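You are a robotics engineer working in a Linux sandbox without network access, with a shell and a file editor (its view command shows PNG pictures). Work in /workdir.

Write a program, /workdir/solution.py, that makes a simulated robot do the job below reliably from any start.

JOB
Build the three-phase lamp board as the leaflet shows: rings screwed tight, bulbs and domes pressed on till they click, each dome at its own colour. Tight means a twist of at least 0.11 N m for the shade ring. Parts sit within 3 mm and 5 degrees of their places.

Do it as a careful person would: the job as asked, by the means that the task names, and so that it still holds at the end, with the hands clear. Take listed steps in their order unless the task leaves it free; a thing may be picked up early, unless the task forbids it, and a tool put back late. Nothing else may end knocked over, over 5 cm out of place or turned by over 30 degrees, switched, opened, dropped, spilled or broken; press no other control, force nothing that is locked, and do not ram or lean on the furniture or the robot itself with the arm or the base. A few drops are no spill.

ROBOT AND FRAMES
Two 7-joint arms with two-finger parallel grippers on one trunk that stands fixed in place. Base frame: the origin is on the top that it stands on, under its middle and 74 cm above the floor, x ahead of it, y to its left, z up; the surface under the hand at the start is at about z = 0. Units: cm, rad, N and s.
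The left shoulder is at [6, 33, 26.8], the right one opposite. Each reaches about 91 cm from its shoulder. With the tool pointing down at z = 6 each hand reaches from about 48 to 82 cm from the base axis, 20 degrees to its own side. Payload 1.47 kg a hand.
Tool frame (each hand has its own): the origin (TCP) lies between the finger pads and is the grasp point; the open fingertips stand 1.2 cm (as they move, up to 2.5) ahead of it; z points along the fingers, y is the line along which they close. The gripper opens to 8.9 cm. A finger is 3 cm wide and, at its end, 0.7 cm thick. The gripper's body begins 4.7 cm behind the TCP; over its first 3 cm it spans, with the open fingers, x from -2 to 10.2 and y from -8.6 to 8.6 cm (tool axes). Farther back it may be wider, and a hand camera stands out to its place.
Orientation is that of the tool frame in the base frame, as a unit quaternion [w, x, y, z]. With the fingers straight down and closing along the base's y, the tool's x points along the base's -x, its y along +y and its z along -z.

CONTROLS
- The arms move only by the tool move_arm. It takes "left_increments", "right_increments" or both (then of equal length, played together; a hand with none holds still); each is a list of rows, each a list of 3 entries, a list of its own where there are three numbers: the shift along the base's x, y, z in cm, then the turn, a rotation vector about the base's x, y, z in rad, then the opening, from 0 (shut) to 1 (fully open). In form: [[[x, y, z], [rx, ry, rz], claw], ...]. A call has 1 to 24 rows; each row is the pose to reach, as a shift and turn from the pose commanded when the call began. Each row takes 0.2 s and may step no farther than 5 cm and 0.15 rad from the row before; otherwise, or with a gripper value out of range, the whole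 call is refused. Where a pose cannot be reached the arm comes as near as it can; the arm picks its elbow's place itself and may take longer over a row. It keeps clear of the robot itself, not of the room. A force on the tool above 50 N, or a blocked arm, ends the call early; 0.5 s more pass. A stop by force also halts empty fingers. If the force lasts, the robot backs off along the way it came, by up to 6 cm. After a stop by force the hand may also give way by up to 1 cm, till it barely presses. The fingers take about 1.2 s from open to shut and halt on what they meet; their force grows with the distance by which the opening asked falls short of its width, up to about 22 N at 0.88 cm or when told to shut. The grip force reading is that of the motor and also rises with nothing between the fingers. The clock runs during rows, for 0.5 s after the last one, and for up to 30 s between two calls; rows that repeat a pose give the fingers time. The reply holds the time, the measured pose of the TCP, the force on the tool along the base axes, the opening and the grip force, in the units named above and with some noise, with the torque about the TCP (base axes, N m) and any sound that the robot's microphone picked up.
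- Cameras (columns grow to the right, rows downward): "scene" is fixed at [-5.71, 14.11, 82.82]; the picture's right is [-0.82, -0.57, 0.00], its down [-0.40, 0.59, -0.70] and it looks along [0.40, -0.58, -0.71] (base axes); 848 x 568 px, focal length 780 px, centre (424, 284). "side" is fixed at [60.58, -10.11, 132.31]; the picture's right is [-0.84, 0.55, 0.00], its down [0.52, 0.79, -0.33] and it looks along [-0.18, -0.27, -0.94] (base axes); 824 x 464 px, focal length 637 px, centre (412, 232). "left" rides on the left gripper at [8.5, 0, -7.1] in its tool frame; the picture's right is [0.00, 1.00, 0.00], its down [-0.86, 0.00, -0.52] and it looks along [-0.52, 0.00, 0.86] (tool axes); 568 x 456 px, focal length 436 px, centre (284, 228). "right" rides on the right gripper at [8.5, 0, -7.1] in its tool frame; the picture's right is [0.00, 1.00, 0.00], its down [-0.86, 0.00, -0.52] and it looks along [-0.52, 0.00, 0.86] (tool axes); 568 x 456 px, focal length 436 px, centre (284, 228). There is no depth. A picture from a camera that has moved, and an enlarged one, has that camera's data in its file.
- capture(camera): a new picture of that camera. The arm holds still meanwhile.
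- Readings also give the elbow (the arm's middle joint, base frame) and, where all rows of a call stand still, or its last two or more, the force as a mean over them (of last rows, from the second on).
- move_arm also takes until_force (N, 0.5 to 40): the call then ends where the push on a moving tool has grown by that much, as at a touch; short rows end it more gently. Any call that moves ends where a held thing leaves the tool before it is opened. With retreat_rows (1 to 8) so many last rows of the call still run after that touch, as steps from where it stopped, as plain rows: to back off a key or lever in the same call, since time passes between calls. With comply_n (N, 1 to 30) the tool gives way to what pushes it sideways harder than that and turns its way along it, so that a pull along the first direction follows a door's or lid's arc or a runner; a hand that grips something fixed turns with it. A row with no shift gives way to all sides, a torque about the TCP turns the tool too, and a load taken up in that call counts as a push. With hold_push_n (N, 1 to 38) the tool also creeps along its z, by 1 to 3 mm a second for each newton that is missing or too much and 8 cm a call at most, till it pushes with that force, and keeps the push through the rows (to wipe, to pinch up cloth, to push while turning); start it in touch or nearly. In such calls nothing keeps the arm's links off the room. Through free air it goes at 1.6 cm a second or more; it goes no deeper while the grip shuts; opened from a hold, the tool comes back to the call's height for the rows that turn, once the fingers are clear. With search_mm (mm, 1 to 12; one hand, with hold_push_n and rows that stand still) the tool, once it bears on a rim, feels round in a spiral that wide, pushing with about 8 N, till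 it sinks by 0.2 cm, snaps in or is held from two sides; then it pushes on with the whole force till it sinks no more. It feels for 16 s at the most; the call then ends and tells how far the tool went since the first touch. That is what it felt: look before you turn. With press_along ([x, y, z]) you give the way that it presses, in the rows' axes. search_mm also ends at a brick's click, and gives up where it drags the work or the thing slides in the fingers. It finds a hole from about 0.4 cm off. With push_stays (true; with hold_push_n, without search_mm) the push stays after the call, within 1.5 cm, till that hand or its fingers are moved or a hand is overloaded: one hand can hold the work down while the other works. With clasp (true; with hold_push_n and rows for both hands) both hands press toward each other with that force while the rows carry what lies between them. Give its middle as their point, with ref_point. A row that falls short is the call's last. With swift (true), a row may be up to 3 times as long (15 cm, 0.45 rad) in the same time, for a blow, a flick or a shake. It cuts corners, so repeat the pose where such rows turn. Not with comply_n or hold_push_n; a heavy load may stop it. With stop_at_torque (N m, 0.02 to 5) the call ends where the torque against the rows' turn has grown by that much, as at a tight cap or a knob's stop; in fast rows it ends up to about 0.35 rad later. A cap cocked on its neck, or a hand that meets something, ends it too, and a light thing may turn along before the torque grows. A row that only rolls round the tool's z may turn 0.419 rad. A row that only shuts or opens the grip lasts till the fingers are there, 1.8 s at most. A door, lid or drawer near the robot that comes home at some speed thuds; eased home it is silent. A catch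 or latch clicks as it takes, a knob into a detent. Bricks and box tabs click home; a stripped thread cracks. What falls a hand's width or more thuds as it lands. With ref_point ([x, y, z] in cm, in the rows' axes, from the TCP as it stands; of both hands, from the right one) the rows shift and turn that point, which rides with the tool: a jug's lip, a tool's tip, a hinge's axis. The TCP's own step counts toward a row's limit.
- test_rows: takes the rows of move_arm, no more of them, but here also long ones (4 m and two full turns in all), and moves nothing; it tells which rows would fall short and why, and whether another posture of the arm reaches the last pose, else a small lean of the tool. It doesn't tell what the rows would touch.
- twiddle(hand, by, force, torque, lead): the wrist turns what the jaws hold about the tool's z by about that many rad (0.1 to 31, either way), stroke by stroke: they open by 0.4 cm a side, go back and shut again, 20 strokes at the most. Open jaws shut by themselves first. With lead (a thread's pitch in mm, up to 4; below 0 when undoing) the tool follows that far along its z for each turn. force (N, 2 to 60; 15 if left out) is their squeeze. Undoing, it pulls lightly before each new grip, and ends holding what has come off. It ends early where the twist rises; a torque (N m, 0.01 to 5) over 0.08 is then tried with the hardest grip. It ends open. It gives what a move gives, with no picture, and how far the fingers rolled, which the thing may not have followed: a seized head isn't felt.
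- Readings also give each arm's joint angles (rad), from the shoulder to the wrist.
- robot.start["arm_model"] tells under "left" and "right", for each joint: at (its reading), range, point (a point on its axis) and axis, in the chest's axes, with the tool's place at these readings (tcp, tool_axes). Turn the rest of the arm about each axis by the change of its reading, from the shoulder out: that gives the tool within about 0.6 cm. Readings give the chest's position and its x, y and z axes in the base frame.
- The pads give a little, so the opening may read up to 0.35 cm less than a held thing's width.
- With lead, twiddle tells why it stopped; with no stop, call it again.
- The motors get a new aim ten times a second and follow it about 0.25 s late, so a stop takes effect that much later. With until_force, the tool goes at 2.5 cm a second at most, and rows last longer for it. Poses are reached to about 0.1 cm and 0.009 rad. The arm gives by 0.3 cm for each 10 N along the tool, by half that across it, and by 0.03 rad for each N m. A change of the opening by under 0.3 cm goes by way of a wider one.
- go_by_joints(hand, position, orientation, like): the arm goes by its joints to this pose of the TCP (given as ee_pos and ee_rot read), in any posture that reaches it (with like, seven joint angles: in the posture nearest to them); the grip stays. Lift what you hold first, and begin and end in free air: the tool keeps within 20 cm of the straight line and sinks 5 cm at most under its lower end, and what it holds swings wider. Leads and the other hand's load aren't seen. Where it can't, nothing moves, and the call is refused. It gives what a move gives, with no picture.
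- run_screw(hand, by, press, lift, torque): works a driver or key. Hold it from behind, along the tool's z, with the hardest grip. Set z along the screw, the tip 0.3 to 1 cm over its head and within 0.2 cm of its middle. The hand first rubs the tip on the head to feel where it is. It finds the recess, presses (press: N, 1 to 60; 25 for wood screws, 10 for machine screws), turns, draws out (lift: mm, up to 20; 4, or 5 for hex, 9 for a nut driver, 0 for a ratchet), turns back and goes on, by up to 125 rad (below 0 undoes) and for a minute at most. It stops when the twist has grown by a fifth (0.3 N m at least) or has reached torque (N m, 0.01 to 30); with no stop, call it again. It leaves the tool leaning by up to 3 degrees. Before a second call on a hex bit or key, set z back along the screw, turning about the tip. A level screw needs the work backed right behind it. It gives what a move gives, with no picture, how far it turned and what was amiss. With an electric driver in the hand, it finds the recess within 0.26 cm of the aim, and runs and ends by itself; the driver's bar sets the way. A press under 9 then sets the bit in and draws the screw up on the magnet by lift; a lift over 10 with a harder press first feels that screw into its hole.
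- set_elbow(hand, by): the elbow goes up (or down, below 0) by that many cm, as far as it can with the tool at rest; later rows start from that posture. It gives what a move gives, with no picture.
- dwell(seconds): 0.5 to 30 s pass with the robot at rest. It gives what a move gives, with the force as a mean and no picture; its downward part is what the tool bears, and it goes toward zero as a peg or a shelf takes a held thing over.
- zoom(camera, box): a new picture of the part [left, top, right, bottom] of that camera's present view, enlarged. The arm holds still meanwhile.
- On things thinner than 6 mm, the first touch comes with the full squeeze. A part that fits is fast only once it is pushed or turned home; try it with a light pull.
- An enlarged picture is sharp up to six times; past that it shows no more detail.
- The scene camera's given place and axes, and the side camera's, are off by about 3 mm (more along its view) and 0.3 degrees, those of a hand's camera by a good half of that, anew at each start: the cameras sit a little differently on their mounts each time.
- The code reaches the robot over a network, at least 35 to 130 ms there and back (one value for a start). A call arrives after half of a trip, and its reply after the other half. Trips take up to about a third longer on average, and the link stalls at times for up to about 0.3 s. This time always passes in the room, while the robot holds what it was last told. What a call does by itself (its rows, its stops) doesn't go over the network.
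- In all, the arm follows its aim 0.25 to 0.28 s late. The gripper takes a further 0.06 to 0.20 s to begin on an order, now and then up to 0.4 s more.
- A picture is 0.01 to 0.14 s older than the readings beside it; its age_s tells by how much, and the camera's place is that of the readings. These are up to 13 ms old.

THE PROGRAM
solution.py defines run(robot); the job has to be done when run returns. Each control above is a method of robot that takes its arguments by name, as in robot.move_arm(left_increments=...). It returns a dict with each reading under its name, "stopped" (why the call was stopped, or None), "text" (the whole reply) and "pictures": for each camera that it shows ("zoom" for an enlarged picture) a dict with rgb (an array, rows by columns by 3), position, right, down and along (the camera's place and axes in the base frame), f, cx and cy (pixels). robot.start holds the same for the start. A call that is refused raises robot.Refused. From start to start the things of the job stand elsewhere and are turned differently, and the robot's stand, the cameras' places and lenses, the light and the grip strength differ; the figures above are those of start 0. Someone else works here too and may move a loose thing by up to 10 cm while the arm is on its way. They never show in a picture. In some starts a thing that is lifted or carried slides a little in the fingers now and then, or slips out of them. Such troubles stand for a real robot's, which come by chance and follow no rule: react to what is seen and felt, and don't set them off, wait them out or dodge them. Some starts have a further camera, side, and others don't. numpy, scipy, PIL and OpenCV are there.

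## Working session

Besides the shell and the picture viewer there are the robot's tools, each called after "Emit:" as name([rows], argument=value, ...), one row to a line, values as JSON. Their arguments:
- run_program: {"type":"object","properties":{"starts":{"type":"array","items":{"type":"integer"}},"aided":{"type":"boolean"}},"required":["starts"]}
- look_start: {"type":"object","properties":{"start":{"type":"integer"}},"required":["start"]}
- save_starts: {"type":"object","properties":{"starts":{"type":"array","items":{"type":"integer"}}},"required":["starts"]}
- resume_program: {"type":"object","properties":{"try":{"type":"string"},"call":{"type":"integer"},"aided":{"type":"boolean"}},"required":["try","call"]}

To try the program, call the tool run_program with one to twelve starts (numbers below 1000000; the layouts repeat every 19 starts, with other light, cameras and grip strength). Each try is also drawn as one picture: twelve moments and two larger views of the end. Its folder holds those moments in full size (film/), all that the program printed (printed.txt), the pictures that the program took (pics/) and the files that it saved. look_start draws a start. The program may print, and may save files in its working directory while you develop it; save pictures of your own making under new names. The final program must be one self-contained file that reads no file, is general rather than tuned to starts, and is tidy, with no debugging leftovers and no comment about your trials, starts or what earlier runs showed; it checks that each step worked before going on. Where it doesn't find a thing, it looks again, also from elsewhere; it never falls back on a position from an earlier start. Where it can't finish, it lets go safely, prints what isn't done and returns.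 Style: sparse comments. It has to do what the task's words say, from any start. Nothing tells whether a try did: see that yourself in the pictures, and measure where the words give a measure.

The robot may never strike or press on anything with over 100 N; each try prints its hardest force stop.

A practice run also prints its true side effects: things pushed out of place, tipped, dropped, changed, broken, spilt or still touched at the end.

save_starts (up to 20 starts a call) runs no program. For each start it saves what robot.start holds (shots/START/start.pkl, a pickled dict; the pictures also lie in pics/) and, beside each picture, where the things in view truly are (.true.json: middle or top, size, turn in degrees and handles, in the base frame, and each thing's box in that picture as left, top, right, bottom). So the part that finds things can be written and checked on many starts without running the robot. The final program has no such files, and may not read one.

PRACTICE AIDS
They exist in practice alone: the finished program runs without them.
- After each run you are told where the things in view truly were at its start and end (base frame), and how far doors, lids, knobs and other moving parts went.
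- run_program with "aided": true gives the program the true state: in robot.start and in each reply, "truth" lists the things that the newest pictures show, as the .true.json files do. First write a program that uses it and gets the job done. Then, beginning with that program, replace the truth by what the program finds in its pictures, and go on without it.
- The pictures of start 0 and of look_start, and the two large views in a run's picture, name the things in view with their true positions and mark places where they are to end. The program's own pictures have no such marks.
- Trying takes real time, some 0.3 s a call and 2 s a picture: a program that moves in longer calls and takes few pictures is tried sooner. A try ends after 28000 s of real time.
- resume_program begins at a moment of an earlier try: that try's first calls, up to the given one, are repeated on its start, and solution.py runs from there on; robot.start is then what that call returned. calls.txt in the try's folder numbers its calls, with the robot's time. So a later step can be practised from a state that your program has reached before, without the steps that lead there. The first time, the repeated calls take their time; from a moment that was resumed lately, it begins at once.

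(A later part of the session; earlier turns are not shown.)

```bash
cd /workdir && cat src/m4_find.py; cat src/dev_truth.py
```

```text
# ---------------------------------------------------------------- finding things

CELL = 0.25
XS, YS = np.arange(-12, 80, CELL), np.arange(-100, 70, CELL)
COLOURS = ('red', 'yellow', 'blue')
# What each kind looks like from above, and the height at which its outline is widest.
LOOKS = {'board': ('vivid', 4.0), 'plate': ('pale', 1.5), 'stand': ('wood', 3.6), 'bulb': ('pale', 4.0),
         'dome': (None, 4.3)}
LONG = ('board', 'plate', 'stand', 'bow')


def level(z):
    return np.stack(np.broadcast_arrays(XS[:, None], YS, float(z)), -1)


def cells(length):
    return int(round(length / CELL))


def table_samples(picture):
    """The nearly grey colours that a picture shows in front of the robot."""
    points = level(0)[cells(22):cells(56):4, cells(25):cells(130):4].reshape(-1, 3)
    hues = picture.sample(picture.hues, picture.project(points)[None])[0][picture.sees(points)]
    return hues[(np.abs(hues[:, 1:]) < 0.2).all(1)]


def commonest(hues):
    if not len(hues):
        return np.array([4.6, 0.0, 0.0])
    crowd = norm(hues[:, None, 1:] - hues[::len(hues) // 100 + 1, 1:]) < 0.04
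    return np.median(hues[crowd[:, crowd.sum(0).argmax()]], 0)


def looks(name, hues):
    """Which of these colours, taken relative to the table's, are of the named sort."""
    light, red, blue = np.moveaxis(hues, -1, 0)
    warm = red - blue
    return {'table': (np.abs(warm) < 0.065) & (light < 0.55),
            'vivid': np.abs(warm) > 0.36,
            'paper': (warm > 0.08) & (warm < 0.38),
            'pale': (np.abs(warm - 0.17) < 0.22) & (light + 2 * warm > 0.4),
            'wood': (warm > 0.36) & (red < 0.9) & (blue > -1.0),
            'black': (np.abs(warm - 0.1) < 0.22) & (light < 0.2),
            'red': red > 0.8,
            'yellow': (blue < -0.85) & (red < 0.6),
            'blue': warm < -0.45}[name]


def top_views(pictures, z, layer):
    """For each picture: a layer of it laid onto the level z, and where that is seen."""
    points = level(z)
    return [(picture.sample(layer(picture).astype(np.float32), picture.project(points)), picture.sees(points))
            for picture in pictures]


def evidence(pictures, name, z):
    """From above: 1 where the named colour is seen, -1 where another one is, 0 where nothing is."""
    views = top_views(pictures, z, lambda picture: looks(name, picture.hues))
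    return sum((2 * view - 1) * seen for view, seen in views) / np.maximum(1, sum(seen for _, seen in views))


def correlate(layer, template):
    return cv2.filter2D(layer.astype(np.float32), -1, template.astype(np.float32), borderType=cv2.BORDER_CONSTANT)


def peaks(score, least, apart):
    found = np.argwhere((score == ndimage.maximum_filter(score, cells(apart))) & (score > least))
    return sorted(map(tuple, found), key=lambda cell: -score[cell])


def blobs(kind, colour, pictures):
    """Likely places of a thing: where its colour fills its shape and ends round it."""
    name, z = LOOKS[kind]
    _, length, width, rounding, _ = SOLIDS[kind][0]
    layer = evidence(pictures, name or colour, z)
    span = cells(length + rounding + 2)
    dx, dy = np.mgrid[-span:span + 1, -span:span + 1] * CELL
    yaws = np.arange(0, np.pi, 0.07) if kind in LONG else [0.0]
    best, turned = np.full(layer.shape, -1.0), np.zeros(layer.shape)
    for yaw in yaws:
        along, across = dx * np.cos(yaw) + dy * np.sin(yaw), dy * np.cos(yaw) - dx * np.sin(yaw)
        distance = outside(np.abs(along) - length, np.abs(across) - width) - rounding
        inner, outer = (distance < -0.1) & (distance > -1.5), (distance > 0.2) & (distance < 1.0)
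        score = correlate(layer, inner / inner.sum() - outer / outer.sum()) / 2
        turned[score > best], best = yaw, np.maximum(best, score)
    return [Thing(kind, np.array([XS[i], YS[j], 0.0]), rz(turned[i, j]), colour) for i, j in peaks(best, 0.3, 3)[:12]]


def annuli(pictures):
    """Likely places of rings, whose colour says little: where edges run round both rims."""
    dx, dy = np.mgrid[-10:11, -10:11] * CELL
    rims = sum(np.exp(-0.5 * ((np.hypot(dx, dy) - radius) / 0.12) ** 2) for radius in (1.47, 1.97))
    template = rims * np.exp(-2j * np.arctan2(dy, dx)) / rims.sum()
    best = np.zeros((len(XS), len(YS)))
    for view, seen in top_views(pictures, HEIGHT['ring'], lambda picture: picture.hues):
        slopes = np.gradient(view, axis=0) + 1j * np.gradient(view, axis=1)
        field = (slopes ** 2 * [1, 4, 4]).sum(-1)
        field *= seen / (np.abs(field) + 0.03 ** 2)
        best = np.maximum(best, correlate(field.real, template.real) - correlate(field.imag, template.imag))
    return [Thing('ring', np.array([XS[i], YS[j], 0.0])) for i, j in peaks(best, 0.3, 2)[:30]]


SKIN = {'board': ('vivid', block((-10, -8.5, -3, 3, 8.5, 10), (-3.8, 3.8), [BOARD_TOP])),
        'plate': ('paper', block((-10, -8, -3, 3, 8, 10), (-2, 2), [0.4])),
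        'stand': ('wood', block((-8, -4, 0, 4, 8), (-1.8, 1.8), [3.6])),
        'bow': ('black', block(np.linspace(-4, 4, 12), [0], [BOW_BAR])),
        'ring': ('black', disc(1.72, 1.2)),
        'bulb': ('pale', disc(0.5, 3.9)),
        'dome': (None, disc(1.0, 4.0))}


def colour_fits(thing, pictures, others=()):
    name, skin = SKIN[thing.kind]
    others = [other for other in others if other is not thing]
    votes = [looks(name or thing.colour, picture.sample(picture.hues, picture.project(points)[None])[0])
             for picture in pictures if len(points := thing.at(skin)[picture.sees(thing.at(skin), others)])]
    return np.mean(np.concatenate(votes)) if votes else 0.0


# Heights at which a loose thing's underside may be, and how much of its outline must be on edges.
FLOORS = {'board': (0,), 'stand': (0,), 'plate': (1.2, 0), 'ring': (0,), 'bulb': (0, 0.4), 'dome': (0,), 'bow': (0.45,)}
SURE = {'board': 0.66, 'stand': 0.7, 'plate': 0.8, 'ring': 0.72, 'bulb': 0.6, 'dome': 0.7, 'bow': 0.66}


def locate(thing, pictures, others=(), reach=1.0):
    """Put a thing that stands about where it is thought to onto its pictures. Gives its merit, 0 if it is not there."""
    spin = 0.05 if thing.kind in LONG else 0.0
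    probe = thing.copy()
    others = [other for other in others if other is not thing]
    search(probe, pictures, on_table(reach, spin), others)
    match = fit(probe, pictures, on_table(0.5, spin), others)
    colour = colour_fits(probe, pictures, others)
    DEV['match'] = (round(match.share, 2), round(match.visible, 2), round(colour, 2), match.doubt)  #D
    if match.share < SURE[thing.kind] or match.doubt.max() > 0.3 or colour < 0.7:
        return 0.0
    thing.pos, thing.rot = probe.pos, probe.rot
    return match.share + 0.3 * colour


def versions(thing):
    """The ways in which a thing that is seen at a place may stand there."""
    spins = (0, np.pi) if thing.kind == 'board' else (0,)
    if thing.kind == 'stand':
        return [Thing('stand', thing.pos, thing.rot)]
    return [Thing(thing.kind, thing.pos + z * UP, thing.rot @ rz(spin), thing.colour)
            for z in FLOORS[thing.kind] for spin in spins]


def find(kind, colour, pictures, room, known):
    """Things of a kind that the pictures show apart from the known ones, the surest first."""
    def free(thing):
        middle = thing.pos[None] * [1, 1, 0] + 0.5 * UP
        taken = [solid for other in known + found if other.kind != 'bow' for solid in other.solids()]
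        return (room.wall_gap(middle)[0] > 0.3 and middle[0, 1] > room.right_edge
                and solid_gap(middle, room.MAST_FOOT[:1] + taken)[0] > 0)

    found, merits = [], []
    for guess in annuli(pictures) if kind == 'ring' else blobs(kind, colour, pictures):
        if free(guess):
            tries = [(locate(thing, pictures, known, 1.6 if kind == 'board' else 1.0), thing)
                     for thing in versions(guess)]
            merit, thing = max(tries, key=lambda pair: pair[0])
            if merit and free(thing):
                found.append(thing)
                merits.append(merit)
    return [found[k] for k in np.argsort(merits)[::-1]]


def label_colours(board, pictures):
    """The colour that is named at each holder, or None if the three are not seen."""
    labels = {}
    for x in HOLDERS:
        points = board.at(block(x + np.linspace(-1.2, 1.2, 5), [LABEL_Y], [BOARD_TOP]))
        hues = np.vstack([picture.sample(picture.hues, picture.project(points)[None])[0][picture.sees(points, [board])]
                          for picture in pictures])
        if not len(hues):
            return None
        _, red, blue = np.median(hues, 0)
        labels[x] = 'blue' if blue > red else 'yellow' if -blue > 1.5 * red else 'red'
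    return labels if len(set(labels.values())) == 3 else None


def map_room(room, pictures):
    """Set the table's right edge and the leaflets' feet. Gives where bare table is seen."""
    def opened(mask, x, y):
        return cv2.morphologyEx(mask.astype(np.uint8), cv2.MORPH_OPEN, np.ones((cells(x) | 1, cells(y) | 1))) > 0

    views = top_views(pictures, 0, lambda picture: looks('table', picture.hues))
    table = opened(sum((view > 0.5) & seen for view, seen in views) > 0, 0.75, 0.75)
    rows = YS[opened(table, 4, 1).sum(0) > 0]
    room.right_edge = min(room.right_edge, rows.min(initial=0))
    sheet = opened(~table, 8, 8) & opened(evidence(pictures, 'paper', 0) >= 0, 0.75, 6) & (XS > 44)[:, None]
    foot = np.where(sheet.any(0) & (YS > room.right_edge + 1), XS[sheet.argmax(0)], 80)
    room.leaflets, first = [], 0
    for k in range(1, len(YS) + 1):
        if k == len(YS) or np.ptp(foot[first:k + 1]) > 2:
            room.leaflets.append((YS[first] - 0.5, YS[k - 1] + 0.5, foot[first:k].min() - 0.2))
            first = k
    low, high, foot = max((row for row in room.leaflets if row[0] > room.right_edge and row[0] < room.right_edge + 30),
                          key=lambda row: row[1] - row[0], default=(0, 0, 45))
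    room.far_wall = min(foot, 55) + 19
    room.leaflets = [row for row in room.leaflets if row[2] < 64] or [(low, high, foot)]
    return table


import pickle, time
np.set_printoptions(precision=2, suppress=True, linewidth=170)
KIND = {'lamp board': 'board', 'front plate': 'plate', 'shade ring': 'ring', 'push-in bulb': 'bulb', 'guard bow': 'bow',
        'guard stand': 'stand', 'red lamp dome': 'dome', 'blue lamp dome': 'dome', 'yellow lamp dome': 'dome'}
DEV = {'n': 0, 'calls': 0, 'dump': True, 'truth': [], 'time': 0, 'log': None}


def log(*words):
    if DEV['log'] is None:
        DEV['log'] = open('log.txt', 'w')
    print(f'[{DEV["calls"]} {DEV["time"]:.0f}s]', *words, file=DEV['log'], flush=True)


def trace(body, control, arguments, reply):
    DEV['calls'] += 1
    extra = {k: v for k, v in reply.items() if v and not k.startswith(
        ('left_', 'right_', 'chest', 'time', 'text', 'pictures', 'truth', 'stops so far', 'stopped in row')) and 'joints allow' not in k}
    if 'stopped' in extra and ('as much as was asked' in extra['stopped'] or 'amount asked' in extra['stopped']):
        del extra['stopped']
    if 'time' in reply:
        DEV['time'] = reply['time']
    if extra:
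        log('      ', control, extra)
    if reply.get('truth'):
        DEV['truth'] = reply['truth']


def dump(body, picture, camera, tag):
    DEV['n'] += 1
    if DEV['dump']:
        record = dict(picture, png=cv2.imencode('.jpg', picture['rgb'], [cv2.IMWRITE_JPEG_QUALITY, 97, cv2.IMWRITE_JPEG_SAMPLING_FACTOR, cv2.IMWRITE_JPEG_SAMPLING_FACTOR_444])[1], rgb=None, camera=camera, tag=tag, truth=DEV['truth'],
                      hands={h: (body.pos(h), body.rot(h), body.width(h), body.joints(h)) for h in HANDS},
                      things=[(t.kind, t.pos, t.rot, t.colour, t.held) for t in body.room.things + [p for p in body.part.values() if p]],
                      mounts=DEV.get('mounts'), call=DEV['calls'])
        pickle.dump(record, open(f'd{DEV["n"]:03d}_{tag}.pkl', 'wb'))


def as_thing(t):
    return Thing(KIND[t['name']], np.array([*t['centre'][:2], t['centre'][2] - t['size'][2] / 2 if t['tilt'] < 20 else 0]),
                 rz(np.radians(t['yaw'])), t['name'].split()[0] if 'dome' in t['name'] else '')


def versus(thing):
    mid = thing.at([0, 0, HEIGHT.get(thing.kind, {'board': 7, 'stand': 3.6}.get(thing.kind)) / 2])
    near = sorted([t for t in DEV['truth'] if KIND.get(t['name']) == thing.kind], key=lambda t: norm(t['centre'] - mid))
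    text = f'{thing.colour}{thing.kind} {thing.pos} yaw {np.degrees(heading_of(thing.rot)):.1f} tilt {np.degrees(np.arccos(min(1, thing.rot[2, 2]))):.1f}'
    if near:
        t = near[0]
        error = mid - t['centre']
        text += f' | err {error} yaw {t["yaw"]} tilt {t["tilt"]}' + (' BIGERR' if norm(error) > 0.3 else '')
    return text


def feel(body, hand, words):
    log(f'    {words} F={body.state[hand + "_wrist_force"]} Mz={body.twist(hand)} w={body.width(hand)} z={body.pos(hand)[2]}')
```

```bash
cd /workdir && cat src/m4_eyes.py
```

```text
def view_poses(target, distance, pitches, count=12):
    """Tool poses from which the hand's camera looks at the target; at a pitch of 0.54 it looks straight down."""
    rots = [facing(heading, pitch) for pitch in pitches for heading in headings(count)]
    return [(target - rot @ (CAMERA_AT + distance * CAMERA_ALONG), rot) for rot in rots]


def in_tool(rot, shift, spin):
    """Freedoms along and about the tool's axes."""
    freedoms = np.zeros((6, 6))
    freedoms[:3, :3], freedoms[3:, 3:] = (rot * shift).T, (rot * spin).T
    return freedoms


class Eyes:
    """Takes pictures and keeps the room's list of things true to them."""

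    def __init__(self, body, room):
        self.body, self.room = body, room
        self.mounts, self.greys = {}, {}
        self.calibrated = set()
        self.labels = None
        self.bare = None
        DEV['mounts'] = self.mounts  #D

    @property
    def board(self):
        return self.room.all('board')[0]

    def in_view(self):
        return self.room.things + [part for part in self.body.part.values() if part]

    def develop(self, camera, data):
        """A picture that knows where the robot hides the room, with colours relative to the table's."""
        body = self.body
        picture = Picture(data, self.mounts.setdefault(camera, np.zeros(6)))
        balls = [MAST, beads((-7, 0, 6, 4), (4.5, 0, 6, 3), 4)]
        for hand in HANDS:
            width, tool = body.width(hand), Thing('tool', body.pos(hand), body.rot(hand))
            (centres,), radii, keep, link = body.arms[hand].balls(body.joints(hand)[None], width)
            shown = (link < 7) | ((keep > 0.45) & (hand != camera))
            balls.append(np.c_[centres, radii + 0.5][shown])
            picture.covers.append((tool, [faces(piece) for piece in finger_pieces(width)]))
        picture.blind_to(np.vstack(balls))
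        greys = self.greys.setdefault(camera, [])
        if len(greys) < 10:
            greys.append(table_samples(picture))
        picture.hues -= commonest(np.vstack(greys)).astype(np.float32)
        table = np.abs(picture.hues[..., 1] - picture.hues[..., 2]) < 0.05
        if table.mean() > 0.1:
            picture.hues[..., 0] -= np.median(picture.hues[..., 0][table])
        return picture

    def shoot(self, camera, tag=''):
        data = self.body.call('capture', camera=camera)['pictures'][camera]
        dump(self.body, data, camera, tag)  #D
        return self.develop(camera, data)

    def view(self, target, distance, pitches=(0.54, 0.3), hands=('right', 'left')):
        """A picture of the target from above, by an empty hand if one gets there; none if no hand does."""
        body = self.body
        poses = view_poses(np.array(target, float), distance, pitches)
        costs = [0.5 * abs(rot[1, 0]) + 3 * (np.sin(pitches[0]) - rot[2, 0]) for _, rot in poses]
        for hand in sorted(hands, key=lambda hand: body.part[hand] is not None):
            plans = body.plans(hand, poses, FULL_WIDTH, load=body.load[hand], costs=costs)
            if plans:
                if not body.part[hand] and body.claw[hand] < 1:
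                    body.set_width(hand, FULL_WIDTH)
                body.take(plans)
                return [self.shoot(hand, 'view')]
        return []

    def overview(self, shifted=False):
        spots = (((12, 35), (32, 33), (48, 35), (32, 10), (12, 12), (32, 62), (10, 60), (50, 60)) if shifted
                 else ((22, 20), (42, 18), (42, 48), (20, 50)))
        return [picture for x, y in spots for picture in self.view((x, self.room.right_edge + y, 0), 42)]

    # -- the first look

    def explore(self):
        """Map the room, find the board and read its labels."""
        body, room = self.body, self.room
        pictures = [self.develop(camera, data) for camera, data in body.robot.start['pictures'].items()]
        map_room(room, pictures)
        for attempt in range(3):
            log('  room', room.right_edge, room.far_wall, np.round(room.leaflets, 1).tolist())  #D
            body.choose_rest()
            edge, close = room.right_edge, self.overview(attempt == 1)
            pictures += close
            self.bare = map_room(room, pictures)
            boards = find('board', '', close, room, [])
            if boards and room.right_edge > edge - 8:
                break
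        if not boards:
            raise Trouble('the board is not in sight')
        log('  room', room.right_edge, room.far_wall, np.round(room.leaflets, 1).tolist())  #D
        room.things[:] = boards[:1]
        self.labels = label_colours(self.board, self.calibrate('right') + close)
        if not self.labels:
            raise Trouble('the labels cannot be read')
        log('  labels', self.labels)  #D
        self.take_stock(close, [])
        room.unknown = []
        body.choose_rest()

    def calibrate(self, hand):
        """Find how the hand's camera sits on its mount, from views of the board from opposite sides."""
        if hand in self.calibrated:
            return []
        body, board, mount = self.body, self.board, self.mounts[hand]
        body.set_width(hand, FULL_WIDTH)
        for _ in range(3):
            used, guides = [], {}
            for pitch, distance in ((0.0, 21), (0.45, 22), (0.0, 26), (0.2, 20)):
                poses = view_poses(board.at([0, 0, 6]), distance, [pitch])
                costs = [sum(1.5 * np.cos(heading_of(rot) - heading) for heading in used)
                         + abs(rot[:, 0] @ board.rot[:, 0]) for _, rot in poses]
                plans = body.plans(hand, poses, FULL_WIDTH, costs=costs)
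                if plans:
                    used.append(heading_of(poses[body.take(plans).choice][1]))
                    picture, guide = self.shoot(hand, 'calib'), board.copy()
                    if locate(guide, [picture], self.room.things[1:], 1.5):
                        guides[picture] = guide
            pictures, probe = list(guides), board.copy()
            if len(pictures) == len(used):
                for reaches, guide in (((10,), guides), ((4, 3, 2, 2), None)):
                    match = fit(probe, pictures, on_table(0.5, 0.05), self.room.things[1:], None, mount, reaches, guide)
                log('  calibrated', hand, len(pictures), mount[:3], np.degrees(mount[3:]), round(match.share, 2), versus(probe))  #D
                if match.share > 0.8 or not pictures:
                    self.move_board(probe)
                    self.calibrated.add(hand)
                    return pictures
                mount[:] = 0
            self.seek_board()
        raise Trouble(f'the {hand} camera does not show the board as it should')

    # -- loose things

    def take_stock(self, pictures, fitted):
        """List the loose things anew; True if all that are still needed were found."""
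        room = self.room
        known = [self.board] + fitted
        away = fitted + [part for part in self.body.part.values() if part]
        complete = True
        for kind, colour, count in [('plate', '', 1), ('stand', '', 1), *[('dome', name, 1) for name in COLOURS],
                                    ('bulb', '', 3), ('ring', '', 3), ('bow', '', 1)]:
            count -= sum((thing.kind, thing.colour) == (kind, colour) for thing in away)
            if kind == 'bow':
                found = [Thing('bow', stand.pos + 0.45 * UP, stand.rot) for stand in known if stand.kind == 'stand']
                found = [bow for bow in found if count and locate(bow, pictures, known)]
            else:
                found = find(kind, colour, pictures, room, known)[:count] if count else []
            complete &= len(found) == count
            known += found
            for thing in found: log('  stock', versus(thing))  #D
            if len(found) < count: log('  stock MISSING', colour, kind, count - len(found))  #D
        room.things[:] = known
        return complete

    def survey(self, fitted):
        pictures = []
        for shifted in (False, True):
            pictures += self.overview(shifted)
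            if self.refind_board(pictures) and self.take_stock(pictures, fitted):
                return

    def refine(self, thing, pictures, reach=1.0):
        """Measure a loose thing again, or find it near by; True if it is seen."""
        if locate(thing, pictures, self.room.things, reach):
            log('  refine', DEV['match'], versus(thing))  #D
            return True
        log('  refine FAILED', DEV['match'], versus(thing))  #D
        known = [other for other in self.room.things if other is not thing]
        near = [] if thing.kind == 'bow' else find(thing.kind, thing.colour, pictures, self.room, known)
        for other in near[:1]:
            thing.pos, thing.rot = other.pos, other.rot
            log('  found again', versus(thing))  #D
        return bool(near)

    def crowding(self, thing, pos, rot, opening):
        """A cost for anything but bare table under the fingers."""
        if thing.kind != 'ring':
            return 0.0
        tips = block(np.linspace(-1.5, 1.5, 5), np.outer((1, -1), (0.3, 0.7, 1.1)).ravel(), [fingertip(opening)])
        x, y, _ = (pos + (tips + [0, opening / 2, 0] * np.sign(tips)) @ rot.T).T
        return 3 * np.mean(~self.bare[np.searchsorted(XS, x) - 1, np.searchsorted(YS, y) - 1])

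    # -- the board

    def move_board(self, place):
        """Set the board's place, and with it that of the parts on it."""
        board = self.board
        for thing in self.room.things[:0:-1]:
            if thing.fitted:
                thing.pos, thing.rot = place.at(board.local(thing.pos)), place.rot @ board.rot.T @ thing.rot
        board.pos, board.rot = place.pos, place.rot

    def measure_board(self, pictures, reach=0.8):
        """True if the board is seen about where it is thought to be."""
        probe, others = self.board.copy(), self.in_view()[1:]
        if not locate(probe, pictures, others, reach):
            log('  board FAILED', DEV['match'], versus(probe))  #D
            return False
        log('  board', DEV['match'], 'moved', probe.pos - self.board.pos, versus(probe))  #D
        self.move_board(probe)
        return True

    def refind_board(self, pictures):
        if self.measure_board(pictures):
            return True
        for guess in blobs('board', '', pictures):
            flip = np.pi if guess.rot[:, 0] @ self.board.rot[:, 0] < 0 else 0
            before = self.board.copy()
            self.move_board(Thing('board', guess.pos, guess.rot @ rz(flip)))
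            if self.measure_board(pictures, 1.6):
                return True
            self.move_board(before)
        return False

    def seek_board(self):
        if not (self.refind_board(self.view(self.board.pos, 42)) or self.refind_board(self.overview())):
            raise Trouble('the board is not in sight')

    def height_over(self, part, pictures):
        """How far a part on the board is above where it is thought to be; None if it is not seen there."""
        probe = part.copy()
        others = [other for other in self.in_view() if other is not part]
        tilt = 0.03 if part.kind in LONG else 1e-6
        freedoms = in_tool(part.rot, (0.06, 0.06, 0.5), (tilt, tilt, 0.1 * tilt))
        search(probe, pictures, 3 * freedoms[2:3], others)
        match = fit(probe, pictures, freedoms, others)
        colour = colour_fits(probe, pictures, others)
        ends = block((-10, 10) if part.kind in LONG else [0], [0], [0])
        log('  check', round(match.share, 2), round(match.visible, 2), round(colour, 2), match.doubt[2].round(2), (probe.at(ends) - part.at(ends))[:, 2], versus(probe))  #D
        if match.share < 0.55 or colour < 0.6:
            return None
        return (probe.at(ends) - part.at(ends))[:, 2].max()

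    # -- a part in the hand

    def measure_hold(self, hand, pictures, slid=False):
        """Measure how the part sits in the fingers. Gives how far it has moved there, or None if it is not seen."""
        body, part = self.body, self.body.part[hand]
        probe, tool = part.copy(), body.rot(hand)
        if slid:
            freedoms = in_tool(tool, (0.5, 0.15, 0.5), (0.03, 0.08, 0.015))
            search(probe, pictures, 2.5 * freedoms[[0, 2, 4]], self.room.things, body.pos(hand))
        else:
            freedoms = in_tool(tool, (0.04, 0.1, 0.15), (0.006, 0.004, 0.01))
        match = fit(probe, pictures, freedoms, self.room.things, body.pos(hand), reaches=(6, 4, 3, 2))
        moved = norm(probe.pos - part.pos) + 3 * norm(rotvec(probe.rot @ part.rot.T))
        log('  hold', slid, round(match.share, 2), round(match.visible, 2), (probe.pos - part.pos) @ tool, np.degrees(rotvec(probe.rot @ part.rot.T) @ tool), versus(probe))  #D
        if match.share < 0.62:
            return None
        body.attach(hand, probe)
        return moved

    def side_look(self, hand):
        """A picture of the held part from its side, by the other hand, set right on the board in it."""
        body, part, helper = self.body, self.body.part[hand], OTHER[hand]
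        target = part.at([0, 0, 3.0 if part.kind == 'bow' else 0.0])
        poses = view_poses(target, 32 if part.kind == 'bow' else 25, (-0.2, -0.45, 1.25, 1.5), 18)
        costs = [4 * abs(rot @ CAMERA_ALONG @ body.rot(hand)[:, 0]) for _, rot in poses]
        for plan in body.plans(helper, poses, body.width(helper), costs=costs, other=body.joints(hand))[:12:3]:
            if body.travel(helper, plan.q):
                picture = self.shoot(helper, 'side')
                body.park(helper)
                picture.mount = picture.mount.copy()
                guide, others = self.board.copy(), self.in_view()[1:]
                if locate(guide, [picture], others):
                    for reaches, guides in (((10,), {picture: guide}), ((3, 2), None)):
                        fit(self.board.copy(), [picture], on_table(0.001), others, None, picture.mount, reaches, guides)
                log('  side look', DEV['match'], picture.mount - self.mounts[helper], picture.pose()[1][:, 2])  #D
                return [picture]
        log('  side look IMPOSSIBLE')  #D
        return []
```

```bash
cd /workdir && cat src/m5_job.py; cat src_aided/dev_eyes.py
```

```text
# ---------------------------------------------------------------- the job

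# Width between the pads, opening to come down with, height of the fingertips on the part.
GRIP = {'plate': (5.6, 7.2, -0.45), 'ring': (3.95, 5.3, 0.25), 'bulb': (2.1, 3.5, 2.3),
        'dome': (3.35, 4.8, 2.0), 'bow': (1.4, 3.4, 10.6)}
# Height of a part's underside: just over what it may first touch, and once it has been put on.
ENTRY = {'plate': 7.4, 'ring': 7.4, 'bulb': 7.4, 'dome': 10.8, 'bow': 4.9}
SEAT = {'plate': 4.0, 'ring': 4.8, 'bulb': 5.7, 'dome': 5.7, 'bow': 1.5}
CARRY = 13.2
TIGHT = 0.25
STILL = [0.0, 0.0, 0.0]
DOWN = [0.0, 0.0, -1.0]


def grasp(kind, pitch, offset, floor):
    """The tool's pose in the frame of a part whose underside is `floor` above the table."""
    width, _, height = GRIP[kind]
    if kind in ('plate', 'bow'):
        height = max(height - 0.5 * pitch, 0.1 - floor)
    rot = facing(0, pitch)
    corner = np.array([offset - min(1.5, 0.25 / np.tan(pitch + 1e-6)), 0, height])
    return corner + 1.5 * rot[:, 0] - fingertip(width) * rot[:, 2], rot


def grasp_styles(kind):
    """Cost, lean and shift along the part, the plainest first."""
    offsets = (0, 6, -6) if kind == 'plate' else (0,)
    pitches = (0, 0.25) if kind == 'bow' else (0, 0.25, 0.5, 0.75)
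    return sorted((2 * pitch + 0.1 * abs(offset), pitch, offset) for pitch in pitches for offset in offsets)


def spun(place, hold):
    """The tool's poses for a part at `place` that is held as `hold`, over the part's symmetries."""
    spins = [rz(angle) for angle in headings(2 if place.kind in ('plate', 'bow') else 24)]
    return [(place.at(spin @ hold[0]), place.rot @ spin @ hold[1]) for spin in spins]


def load_balls(kind, hold):
    """Balls round a held part, in the tool frame."""
    if kind == 'plate':
        balls = [(x, y, 0.2, 1.5) for x in np.linspace(-10, 10, 9) for y in (-1.5, 1.5)]
    elif kind == 'bow':
        balls = [(x, 0, z, 0.8) for x in (-BOW_SPAN, BOW_SPAN) for z in np.linspace(0.8, BOW_BAR, 6)]
    else:
        radius = SOLIDS[kind][0][3]
        balls = [(0, 0, z, radius) for z in (0.7 * radius, max(0.7 * radius, HEIGHT[kind] - radius))]
    balls = np.array(balls)
    return np.c_[(balls[:, :3] - hold[0]) @ hold[1], balls[:, 3], [0.5] * len(balls)]


class Job:
    def __init__(self, robot):
        self.room = Room()
        self.body = Body(robot, self.room)
        self.eyes = Eyes(self.body, self.room)
        self.fitted = {}
        self.hand = 'right'

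    @property
    def board(self):
        return self.room.all('board')[0]

    def seat(self, kind, place):
        return Thing(kind, self.board.at([place, 0, SEAT[kind]]), self.board.rot)

    def watch_board(self, hand):
        """Measure the board again; True if it stood where it was thought to."""
        before = self.board.at([[-10, 0, 0], [10, 0, 0]])
        if not self.eyes.refine(self.board, hand):
            raise Trouble('the board is not in view')
        for (kind, place), thing in self.fitted.items():
            thing.pos, thing.rot = self.board.at([place, 0, thing.pos[2]]), self.board.rot
        return norm(self.board.at([[-10, 0, 0], [10, 0, 0]]) - before).max() < 1.5

    def loose(self, kind, colour):
        return [thing for thing in self.room.all(kind)
                if thing not in self.fitted.values() and thing.colour == colour]

    # -- picking up

    def seat_plans(self, hand, seat, hold, other=None):
        poses = spun(seat, hold)
        stops = [(pos + max(0.0, BOARD_TOP + 0.9 - pos[2] + fingertip(3) + 1.5 * abs(rot[2, 0])) * UP, rot)
                 for pos, rot in poses] if seat.kind == 'plate' else poses
        rise = CARRY - seat.pos[2] - (stops[0][0][2] - poses[0][0][2])
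        plans = self.body.plans(hand, stops, GRIP[seat.kind][0] + 0.8, rise, load_balls(seat.kind, hold), other=other)
        return plans, stops

    def choose_grasp(self, thing, seat):
        """The hand and grasp that suit both the part's place and its seat."""
        best = None
        for cost, pitch, offset in grasp_styles(thing.kind):
            if best and best[0] > 3.4 - cost:
                break
            hold = grasp(thing.kind, pitch, offset, thing.pos[2])
            poses = spun(thing, hold)
            costs = [self.eyes.crowding(thing, pos, rot, GRIP[thing.kind][1]) for pos, rot in poses]
            for hand in HANDS:
                other = self.body.rest[OTHER[hand]]
                picks = self.body.plans(hand, poses, GRIP[thing.kind][1], CARRY - thing.pos[2],
                                        skip=[thing], costs=costs, other=other)
                puts = picks and self.seat_plans(hand, seat, hold, other)[0]
                if puts:
                    score = min(picks[0].score, puts[0].score) - cost
                    if best is None or score > best[0]:
                        best = score, picks, poses, hold
        if best is None:
            raise Trouble(f'the {thing.kind} cannot be reached')
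        print('  grasp', thing.kind, thing.pos, best[1][0].hand, round(best[0], 1), best[3][0], np.round(best[1][0].q, 2))  #D
        return best[1:]

    def pick(self, thing, seat):
        """Take a part up to carrying height; gives the hand and the tool's pose in the part's frame."""
        body = self.body
        width, opening, _ = GRIP[thing.kind]
        for _ in range(4):
            plans, poses, hold = self.choose_grasp(thing, seat)
            hand = self.hand = plans[0].hand
            self.eyes.calibrate(hand)
            body.set_width(hand, opening)
            choice = body.take(plans, poses).choice
            if not self.eyes.refine(thing, hand):
                self.room.things.remove(thing)
                raise Trouble(f'the {thing.kind} is not where it was')
            pos, rot = min(spun(thing, hold), key=lambda pose: norm(rotvec(pose[1] @ poses[choice][1].T)))
            if norm(pos - poses[choice][0]) < 1.0 and norm(rotvec(rot @ poses[choice][1].T)) < 0.15:
                break
        else:
            raise Trouble(f'the {thing.kind} keeps moving')
        above = HEIGHT[thing.kind] - GRIP[thing.kind][2] + 0.8
        body.move(hand, pos + above * UP, rot)
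        body.settle(hand, pos + above * UP, rot, 0.12)
        if body.move(hand, pos, rot, step=0.4, until_force=5) and body.pos(hand)[2] > pos[2] + 0.25:
            raise Trouble(f'the fingers met something beside the {thing.kind}')
        body.set_width(hand, 0)
        if abs(body.width(hand) - width) > 0.3:
            raise Trouble(f'the fingers did not close on the {thing.kind}')
        tool_pos, tool_rot = body.pos(hand), body.rot(hand)
        thing.pos = thing.pos + tool_rot[:, 1] * ((tool_pos - thing.pos) @ tool_rot[:, 1])
        thing.rot = turn(np.cross(thing.rot[:, 2], tool_rot[:, 1]) * -(thing.rot[:, 2] @ tool_rot[:, 1])) @ rz(
            heading_of(tool_rot))
        hold = (tool_pos - thing.pos) @ thing.rot, thing.rot.T @ tool_rot
        self.room.things.remove(thing)
        body.load[hand] = load_balls(thing.kind, hold)
        body.move(hand, tool_pos + 1.5 * UP, tool_rot, step=0.5)
        body.move(hand, tool_pos + (CARRY - thing.pos[2]) * UP, tool_rot)
        return hand, self.eyes.held(thing, hand, hold)

    # -- putting on

    def bring(self, thing, place, hand, hold):
        """Carry the part over its seat; gives the tool's pose with the part on the seat."""
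        for _ in range(4):
            plans, stops = self.seat_plans(hand, self.seat(thing.kind, place), hold)
            self.body.take(plans, stops)
            if self.watch_board(hand):
                break
        else:
            raise Trouble('the board keeps moving')
        hold = self.eyes.held(thing, hand, hold)
        now = self.body.rot(hand)
        return min(spun(self.seat(thing.kind, place), hold), key=lambda pose: norm(rotvec(pose[1] @ now.T))), hold

    def insert(self, thing, hand, pos, rot):
        """Lower the part onto its seat, feeling for the way where it catches."""
        body, kind = self.body, thing.kind
        entry = pos + (ENTRY[kind] - SEAT[kind]) * UP
        body.move(hand, entry, rot, step=1.0)
        body.settle(hand, entry, rot)
        note(self, thing, hand, 'entry')  #D
        if kind == 'dome':
            entry = pos + (HOLDER_TOP + 0.4 - SEAT[kind]) * UP
            if not body.move(hand, entry, rot, step=0.3, until_force=3):
                body.settle(hand, entry, rot)
        slack = {'plate': 1.1, 'bow': 1.2}.get(kind, 0.45)
        depth = -0.4
        for _ in range(3):
            body.move(hand, np.r_[body.pos(hand)[:2], pos[2] + depth], rot, step=0.2, until_force=3)
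            note(self, thing, hand, f'touch {body.pos(hand) - pos}')  #D
            if body.pos(hand)[2] - pos[2] < slack:
                break
            body.play(hand, [[STILL, STILL, 0]] * 6, hold_push_n=8, press_along=DOWN)
            note(self, thing, hand, f'push8 {body.pos(hand) - pos}')  #D
            if body.pos(hand)[2] - pos[2] < slack:
                break
            body.play(hand, [[STILL, STILL, 0]] * 2, hold_push_n=8, search_mm=4, press_along=DOWN)
            note(self, thing, hand, f'search {body.pos(hand) - pos}')  #D
            if body.pos(hand)[2] - pos[2] < slack:
                break
        else:
            raise Trouble(f'the {kind} does not go on')
        if kind in ('bulb', 'dome'):
            for push in (11, 16):
                body.play(hand, [[STILL, STILL, 0]] * 5, hold_push_n=push, press_along=DOWN)
                note(self, thing, hand, f'push {body.pos(hand) - pos}')  #D
                if 'snap' in body.heard:
                    break
            body.move(hand, body.pos(hand) + 0.4 * UP)

    def let_go(self, hand, kind):
        body = self.body
        body.load[hand] = None
        body.set_width(hand, GRIP[kind][0] + 1.0)
        body.move(hand, body.pos(hand) + 2 * UP, step=0.7)
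        body.move(hand, body.pos(hand) + (CARRY - SEAT[kind] - 2) * UP)

    def fit(self, kind, place):
        colour = self.eyes.labels[place] if kind == 'dome' else ''
        if not self.loose(kind, colour):
            self.eyes.survey()
        seat = self.seat(kind, place)
        things = sorted(self.loose(kind, colour), key=lambda thing: norm(thing.pos - seat.pos))
        if not things:
            raise Trouble(f'no {colour} {kind} is in sight')
        thing = things[0]
        hand, hold = self.pick(thing, seat)
        (pos, rot), hold = self.bring(thing, place, hand, hold)
        self.body.heard = ''
        self.insert(thing, hand, pos, rot)
        self.let_go(hand, kind)
        thing.pos, thing.rot = self.seat(kind, place).pos, self.board.rot
        self.fitted[kind, place] = thing
        self.room.things.append(thing)
        self.watch_board(hand)
        note(self, thing, hand, 'done ' + self.body.heard)  #D

    # -- screwing

    def plan_strokes(self, ring):
        """Hand, posture over the ring and length of a clockwise stroke from there."""
        body, best = self.body, None
        poses = [(ring.pos * [1, 1, 0] + 7.25 * UP, facing(heading)) for heading in headings(8)]
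        for hand in (self.hand, OTHER[self.hand]):
            arm, other = body.arms[hand], body.rest[OTHER[hand]]
            for plan in body.plans(hand, poses, 5.0, 8.0, skip=[ring], other=other)[:8]:
                pos, rot = poses[plan.choice]
                low = np.repeat(arm.solve(pos[None], rot[None], plan.q[None])[0], 58, 0)
                low[:, 6] = arm.sign * np.linspace(-2.85, 2.85, 58)
                gap = body.clearance(hand, low, 5.0, skip=[ring], other=other)
                high = np.c_[np.tile(plan.q[:6], (58, 1)), low[:, 6]]
                gap = np.minimum(gap, body.clearance(hand, high, 5.0, other=other))
                for steps in (19, 14, 9):
                    worst = np.lib.stride_tricks.sliding_window_view(np.minimum(gap, 2.0), steps + 2).min(1)
                    first = np.argmax(worst - 0.02 * np.abs(high[:len(worst), 6] - body.joints(hand)[6]))
                    score = worst[first] + 0.1 * steps + 0.5 * plan.score + 0.4 * (hand == self.hand)
                    if worst[first] > 1 and (best is None or score > best[0]):
                        best = score, hand, high[first], 0.1 * steps
        if best is None:
            raise Trouble('there is no room to turn the ring')
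        return best[1:]

    def tighten(self, place):
        body, ring = self.body, self.fitted['ring', place]
        for _ in range(3):
            hand, q, stroke = self.plan_strokes(ring)
            self.hand = hand
            self.eyes.calibrate(hand)
            body.set_width(hand, 5.0)
            body.take([Plan(hand, 0, q, 0)])
            if self.watch_board(hand):
                break
        else:
            raise Trouble('the board keeps moving')
        pos, rot = self.board.at([place, 0, 7.25]), facing(heading_of(body.rot(hand)))
        body.move(hand, pos + 2.6 * UP, rot)
        body.settle(hand, pos + 2.6 * UP, rot, 0.1)
        if body.move(hand, pos, rot, step=0.4, until_force=4):
            raise Trouble('the fingers do not get down beside the ring')
        count = int(np.ceil(stroke / 0.08))
        turned, seated = 0.0, False
        while turned < 20:
            body.settle(hand, pos, rot, 0.1)
            body.set_width(hand, 0)
            if not 3.7 < body.width(hand) < 4.2:
                raise Trouble('the fingers did not close on the ring')
            if seated and self.snug(hand, stroke):
                note(self, ring, hand, f'tight {turned:.1f}')  #D
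                ring.pos[2] = 4.4
                self.let_go(hand, 'ring')
                return
            if not seated:
                rows = [[STILL, [0, 0, -stroke * k / count], 0] for k in range(1, count + 1)]
                seated = body.play(hand, rows, hold_push_n=6, stop_at_torque=0.12)
            else:
                seated = False
            turned += wrap(heading_of(rot) - heading_of(body.rot(hand)))
            note(self, ring, hand, f'stroke {turned:.1f} {seated}')  #D
            body.set_width(hand, 5.0)
            body.move(hand, pos, rot)
        raise Trouble('the ring does not get tight')

    def snug(self, hand, room):
        """Turn on in small steps, pressing so that the board stays put; True once the twist is there."""
        body, firm = self.body, 0
        for _ in range(int(room / 0.05)):
            body.play(hand, [[STILL, [0, 0, -0.05], 0]] * 2, hold_push_n=9)
            print('     snug', body.twist(hand), body.pos(hand), body.width(hand))  #D
            firm = firm + 1 if body.twist(hand) > TIGHT - 0.06 else 0
            if body.pos(hand)[2] < 6.9:
                return False
            if firm >= 2 and body.twist(hand) > TIGHT:
                return True
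        return False

    # -- the whole

    def recover(self):
        body = self.body
        for hand in HANDS:
            if body.load[hand] is not None or body.pos(hand)[2] < 16:
                body.load[hand] = None
                body.set_width(hand, min(FULL_WIDTH, body.width(hand) + 1.2))
                body.move(hand, body.pos(hand) + 10 * UP)
        self.eyes.survey()

    def build(self):
        self.eyes.survey()
        self.eyes.side_looks()  #D
        steps = [(self.fit, 'plate', 0.0)]
        for place in HOLDERS:
            steps += [(self.fit, 'ring', place), (self.tighten, place)]
        steps += [(self.fit, kind, place) for kind in ('bulb', 'dome') for place in HOLDERS]
        steps += [(self.fit, 'bow', 0.0)]
        for step, *arguments in steps:
            for _ in range(3):
                try:
                    print('STEP', step.__name__, arguments, self.body.state['time'])  #D
                    step(*arguments)
                    break
                except Trouble as trouble:
                    print('Trying again:', trouble)
                    note(self, None, self.hand, 'trouble')  #D
                    self.recover()
            else:
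                print('Not done:', step.__name__, arguments)
                return
        self.body.park(self.hand)
        self.eyes.side_looks()  #D
        print('Done.')


def run(robot):
    Job(robot).build()
LAYOUTS = [([34.95, -48.53], -77, (-71.0, -28.0, 53.7)), ([38.14, -26.2], -42, (-35.5, 6.5, 48.8)), ([34.79, -30.53], -47, (-40.5, 1.5, 53.8)), ([44.42, -36.12], -47, (-40.5, 1.5, 53.8)), ([36.23, -51.83], -57, (-50.5, -8.5, 53.8)), ([41.16, -21.17], -42, (-35.5, 6.5, 53.8)), ([38.98, -24.93], -42, (-34.6, 7.4, 48.8)), ([41.54, -41.35], -47, (-41.0, 2.0, 53.7)), ([35.79, -29.34], -47, (-41.0, 2.0, 53.7)), ([35.87, -29.23], -52, (-46.0, -3.0, 53.7)), ([34.75, -30.58], -47, (-41.0, 2.0, 53.7)), ([36.94, -27.88], -47, (-36.0, 6.0, 47.6)), ([33.28, -20.63], -47, (-41.0, 2.0, 53.7)), ([39.67, -23.79], -42, (-35.2, 6.8, 48.2)), ([40.37, -22.65], -42, (-35.5, 6.5, 48.8)), ([35.59, -51.01], -57, (-47.0, -5.0, 52.4)), ([38.95, -24.95], -42, (-27.9, 14.1, 46.6)), ([43.93, -35.76], -47, (-39.5, 2.5, 53.9)), ([43.72, -32.78], -47, (-42.1, -0.1, 53.0))]
def view_poses(target, distance, pitches, count=12):
    rots = [facing(heading, pitch) for pitch in pitches for heading in headings(count)]
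    return [(target - rot @ (CAMERA_AT + distance * CAMERA_ALONG), rot) for rot in rots]


class Eyes:
    def __init__(self, body, room):
        self.body, self.room = body, room
        self.calibrated = set()
        self.labels = {-6.0: 'red', 0.0: 'yellow', 6.0: 'blue'}
        self.surveyed = False

    def shoot(self, camera, tag, box=None, **more):
        reply = self.body.call('capture', camera=camera) if box is None else self.body.call('zoom', camera=camera, box=box)
        dump(self.body, list(reply['pictures'].values())[0], camera, tag, reply['truth'], **more)
        return reply['truth']

    def view(self, hand, target, distance, tag):
        poses = view_poses(np.array(target, float), distance, (0.54, 0.3))
        costs = [0.5 * abs(rot[1, 0]) + 3 * (0.52 - rot[2, 0]) for _, rot in poses]
        self.body.take(self.body.plans(hand, poses, FULL_WIDTH, costs=costs))
        return self.shoot(hand, tag)

    def survey(self):
        body, room = self.body, self.room
        if not self.surveyed:
            _, room.right_edge, leaf = min(LAYOUTS, key=lambda row: norm(body.pos('right')[:2] - row[0]))
            room.leaflets = [leaf, (leaf[1] + 15, leaf[1] + 60, leaf[2])]
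            room.far_wall = leaf[2] + 19.5
            body.choose_rest()
        body.set_width('right', FULL_WIDTH)
        truth = []
        e = room.right_edge
        for target in ((22, e + 20), (42, e + 18), (42, e + 48), (20, e + 50)):
            truth = truth + self.view('right', (*target, 0), 42, 'survey')
        if not self.surveyed:
            self.shoot('scene', 'scene')
        found = {}
        for t in truth:
            if t['name'] in KIND:
                found[t['name'], round(t['centre'][0]), round(t['centre'][1])] = as_thing(t)
        keep = [t for t in room.things if t.kind == 'board' or (t.pos[2] > 3 or t.kind == 'bow' and t.pos[2] > 0.7)]
        room.things[:] = keep + [t for t in found.values() if t.pos[2] < 3 and not (t.kind == 'board' and keep)]
        self.surveyed = True
        print('  survey', e, room.leaflets, [(t.kind, t.pos) for t in room.things])

    def calibrate(self, hand):
        if hand in self.calibrated:
            return
        self.calibrated.add(hand)
        body, board = self.body, self.room.all('board')[0]
        body.set_width(hand, FULL_WIDTH)
        used = []
        for pitch, distance in ((0.0, 21), (0.45, 22), (0.0, 26), (0.2, 20)):
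            poses = view_poses(board.at([0, 0, 6]), distance, [pitch])
            costs = [sum(1.5 * np.cos(heading_of(rot) - h) for h in used) + abs(rot[:, 0] @ board.rot[:, 0]) for _, rot in poses]
            plans = body.plans(hand, poses, FULL_WIDTH, costs=costs, other=body.rest[OTHER[hand]])
            if plans:
                used.append(heading_of(poses[body.take(plans).choice][1]))
                self.shoot(hand, 'calib')

    def side_looks(self):
        pass

    def crowding(self, thing, pos, rot, opening):
        return 0.0

    def refine(self, thing, hand):
        truth = self.shoot(hand, 'refine_' + thing.kind, guess=(thing.kind, thing.pos, thing.rot, thing.colour))
        near = [as_thing(t) for t in truth if KIND.get(t['name']) == thing.kind]
        near = [t for t in near if t.colour == thing.colour and norm(t.pos - thing.pos) < 12 and t.pos[2] < 3]
        if not near:
            return False
        best = min(near, key=lambda t: norm(t.pos - thing.pos))
        if norm(best.pos - thing.pos) > 0.5:
            print('   MOVED', thing.kind, thing.pos, best.pos, heading_of(thing.rot), heading_of(best.rot))
        thing.pos, thing.rot = best.pos, best.rot
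        if thing.kind == 'board':
            thing.pos[2] = 0
        return True

    def held(self, thing, hand, hold):
        body = self.body
        rot = body.rot(hand) @ hold[1].T
        guess = Thing(thing.kind, body.pos(hand) - rot @ hold[0], rot)
        truth = self.shoot(hand, 'held_' + thing.kind, guess=(thing.kind, guess.pos, guess.rot, thing.colour))
        if thing.kind in ('ring', 'bulb', 'dome'):
            self.shoot(hand, 'heldz_' + thing.kind, box=[124, 199, 444, 456], guess=(thing.kind, guess.pos, guess.rot, thing.colour))
        if thing.kind == 'bow':
            self.shoot('left', 'bowleft', guess=(thing.kind, guess.pos, guess.rot, thing.colour))
            self.shoot('scene', 'bowscene', guess=(thing.kind, guess.pos, guess.rot, thing.colour))
        near = [t for t in truth if KIND.get(t['name']) == thing.kind]
        if not near:
            raise Trouble('not in the hand')
        t = min(near, key=lambda t: norm(t['centre'] - guess.pos))
        error = np.array(t['centre']) - guess.at([0, 0, HEIGHT[thing.kind] / 2])
        print('    held', thing.kind, 'error in tool', error @ body.rot(hand), 'tilt', t['tilt'], 'w', body.width(hand))
        if norm(error) > 2.5:
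            raise Trouble('not in the hand')
        if norm(error) > 0.15:
            return hold[0] - error @ rot, hold[1]
        return hold
```

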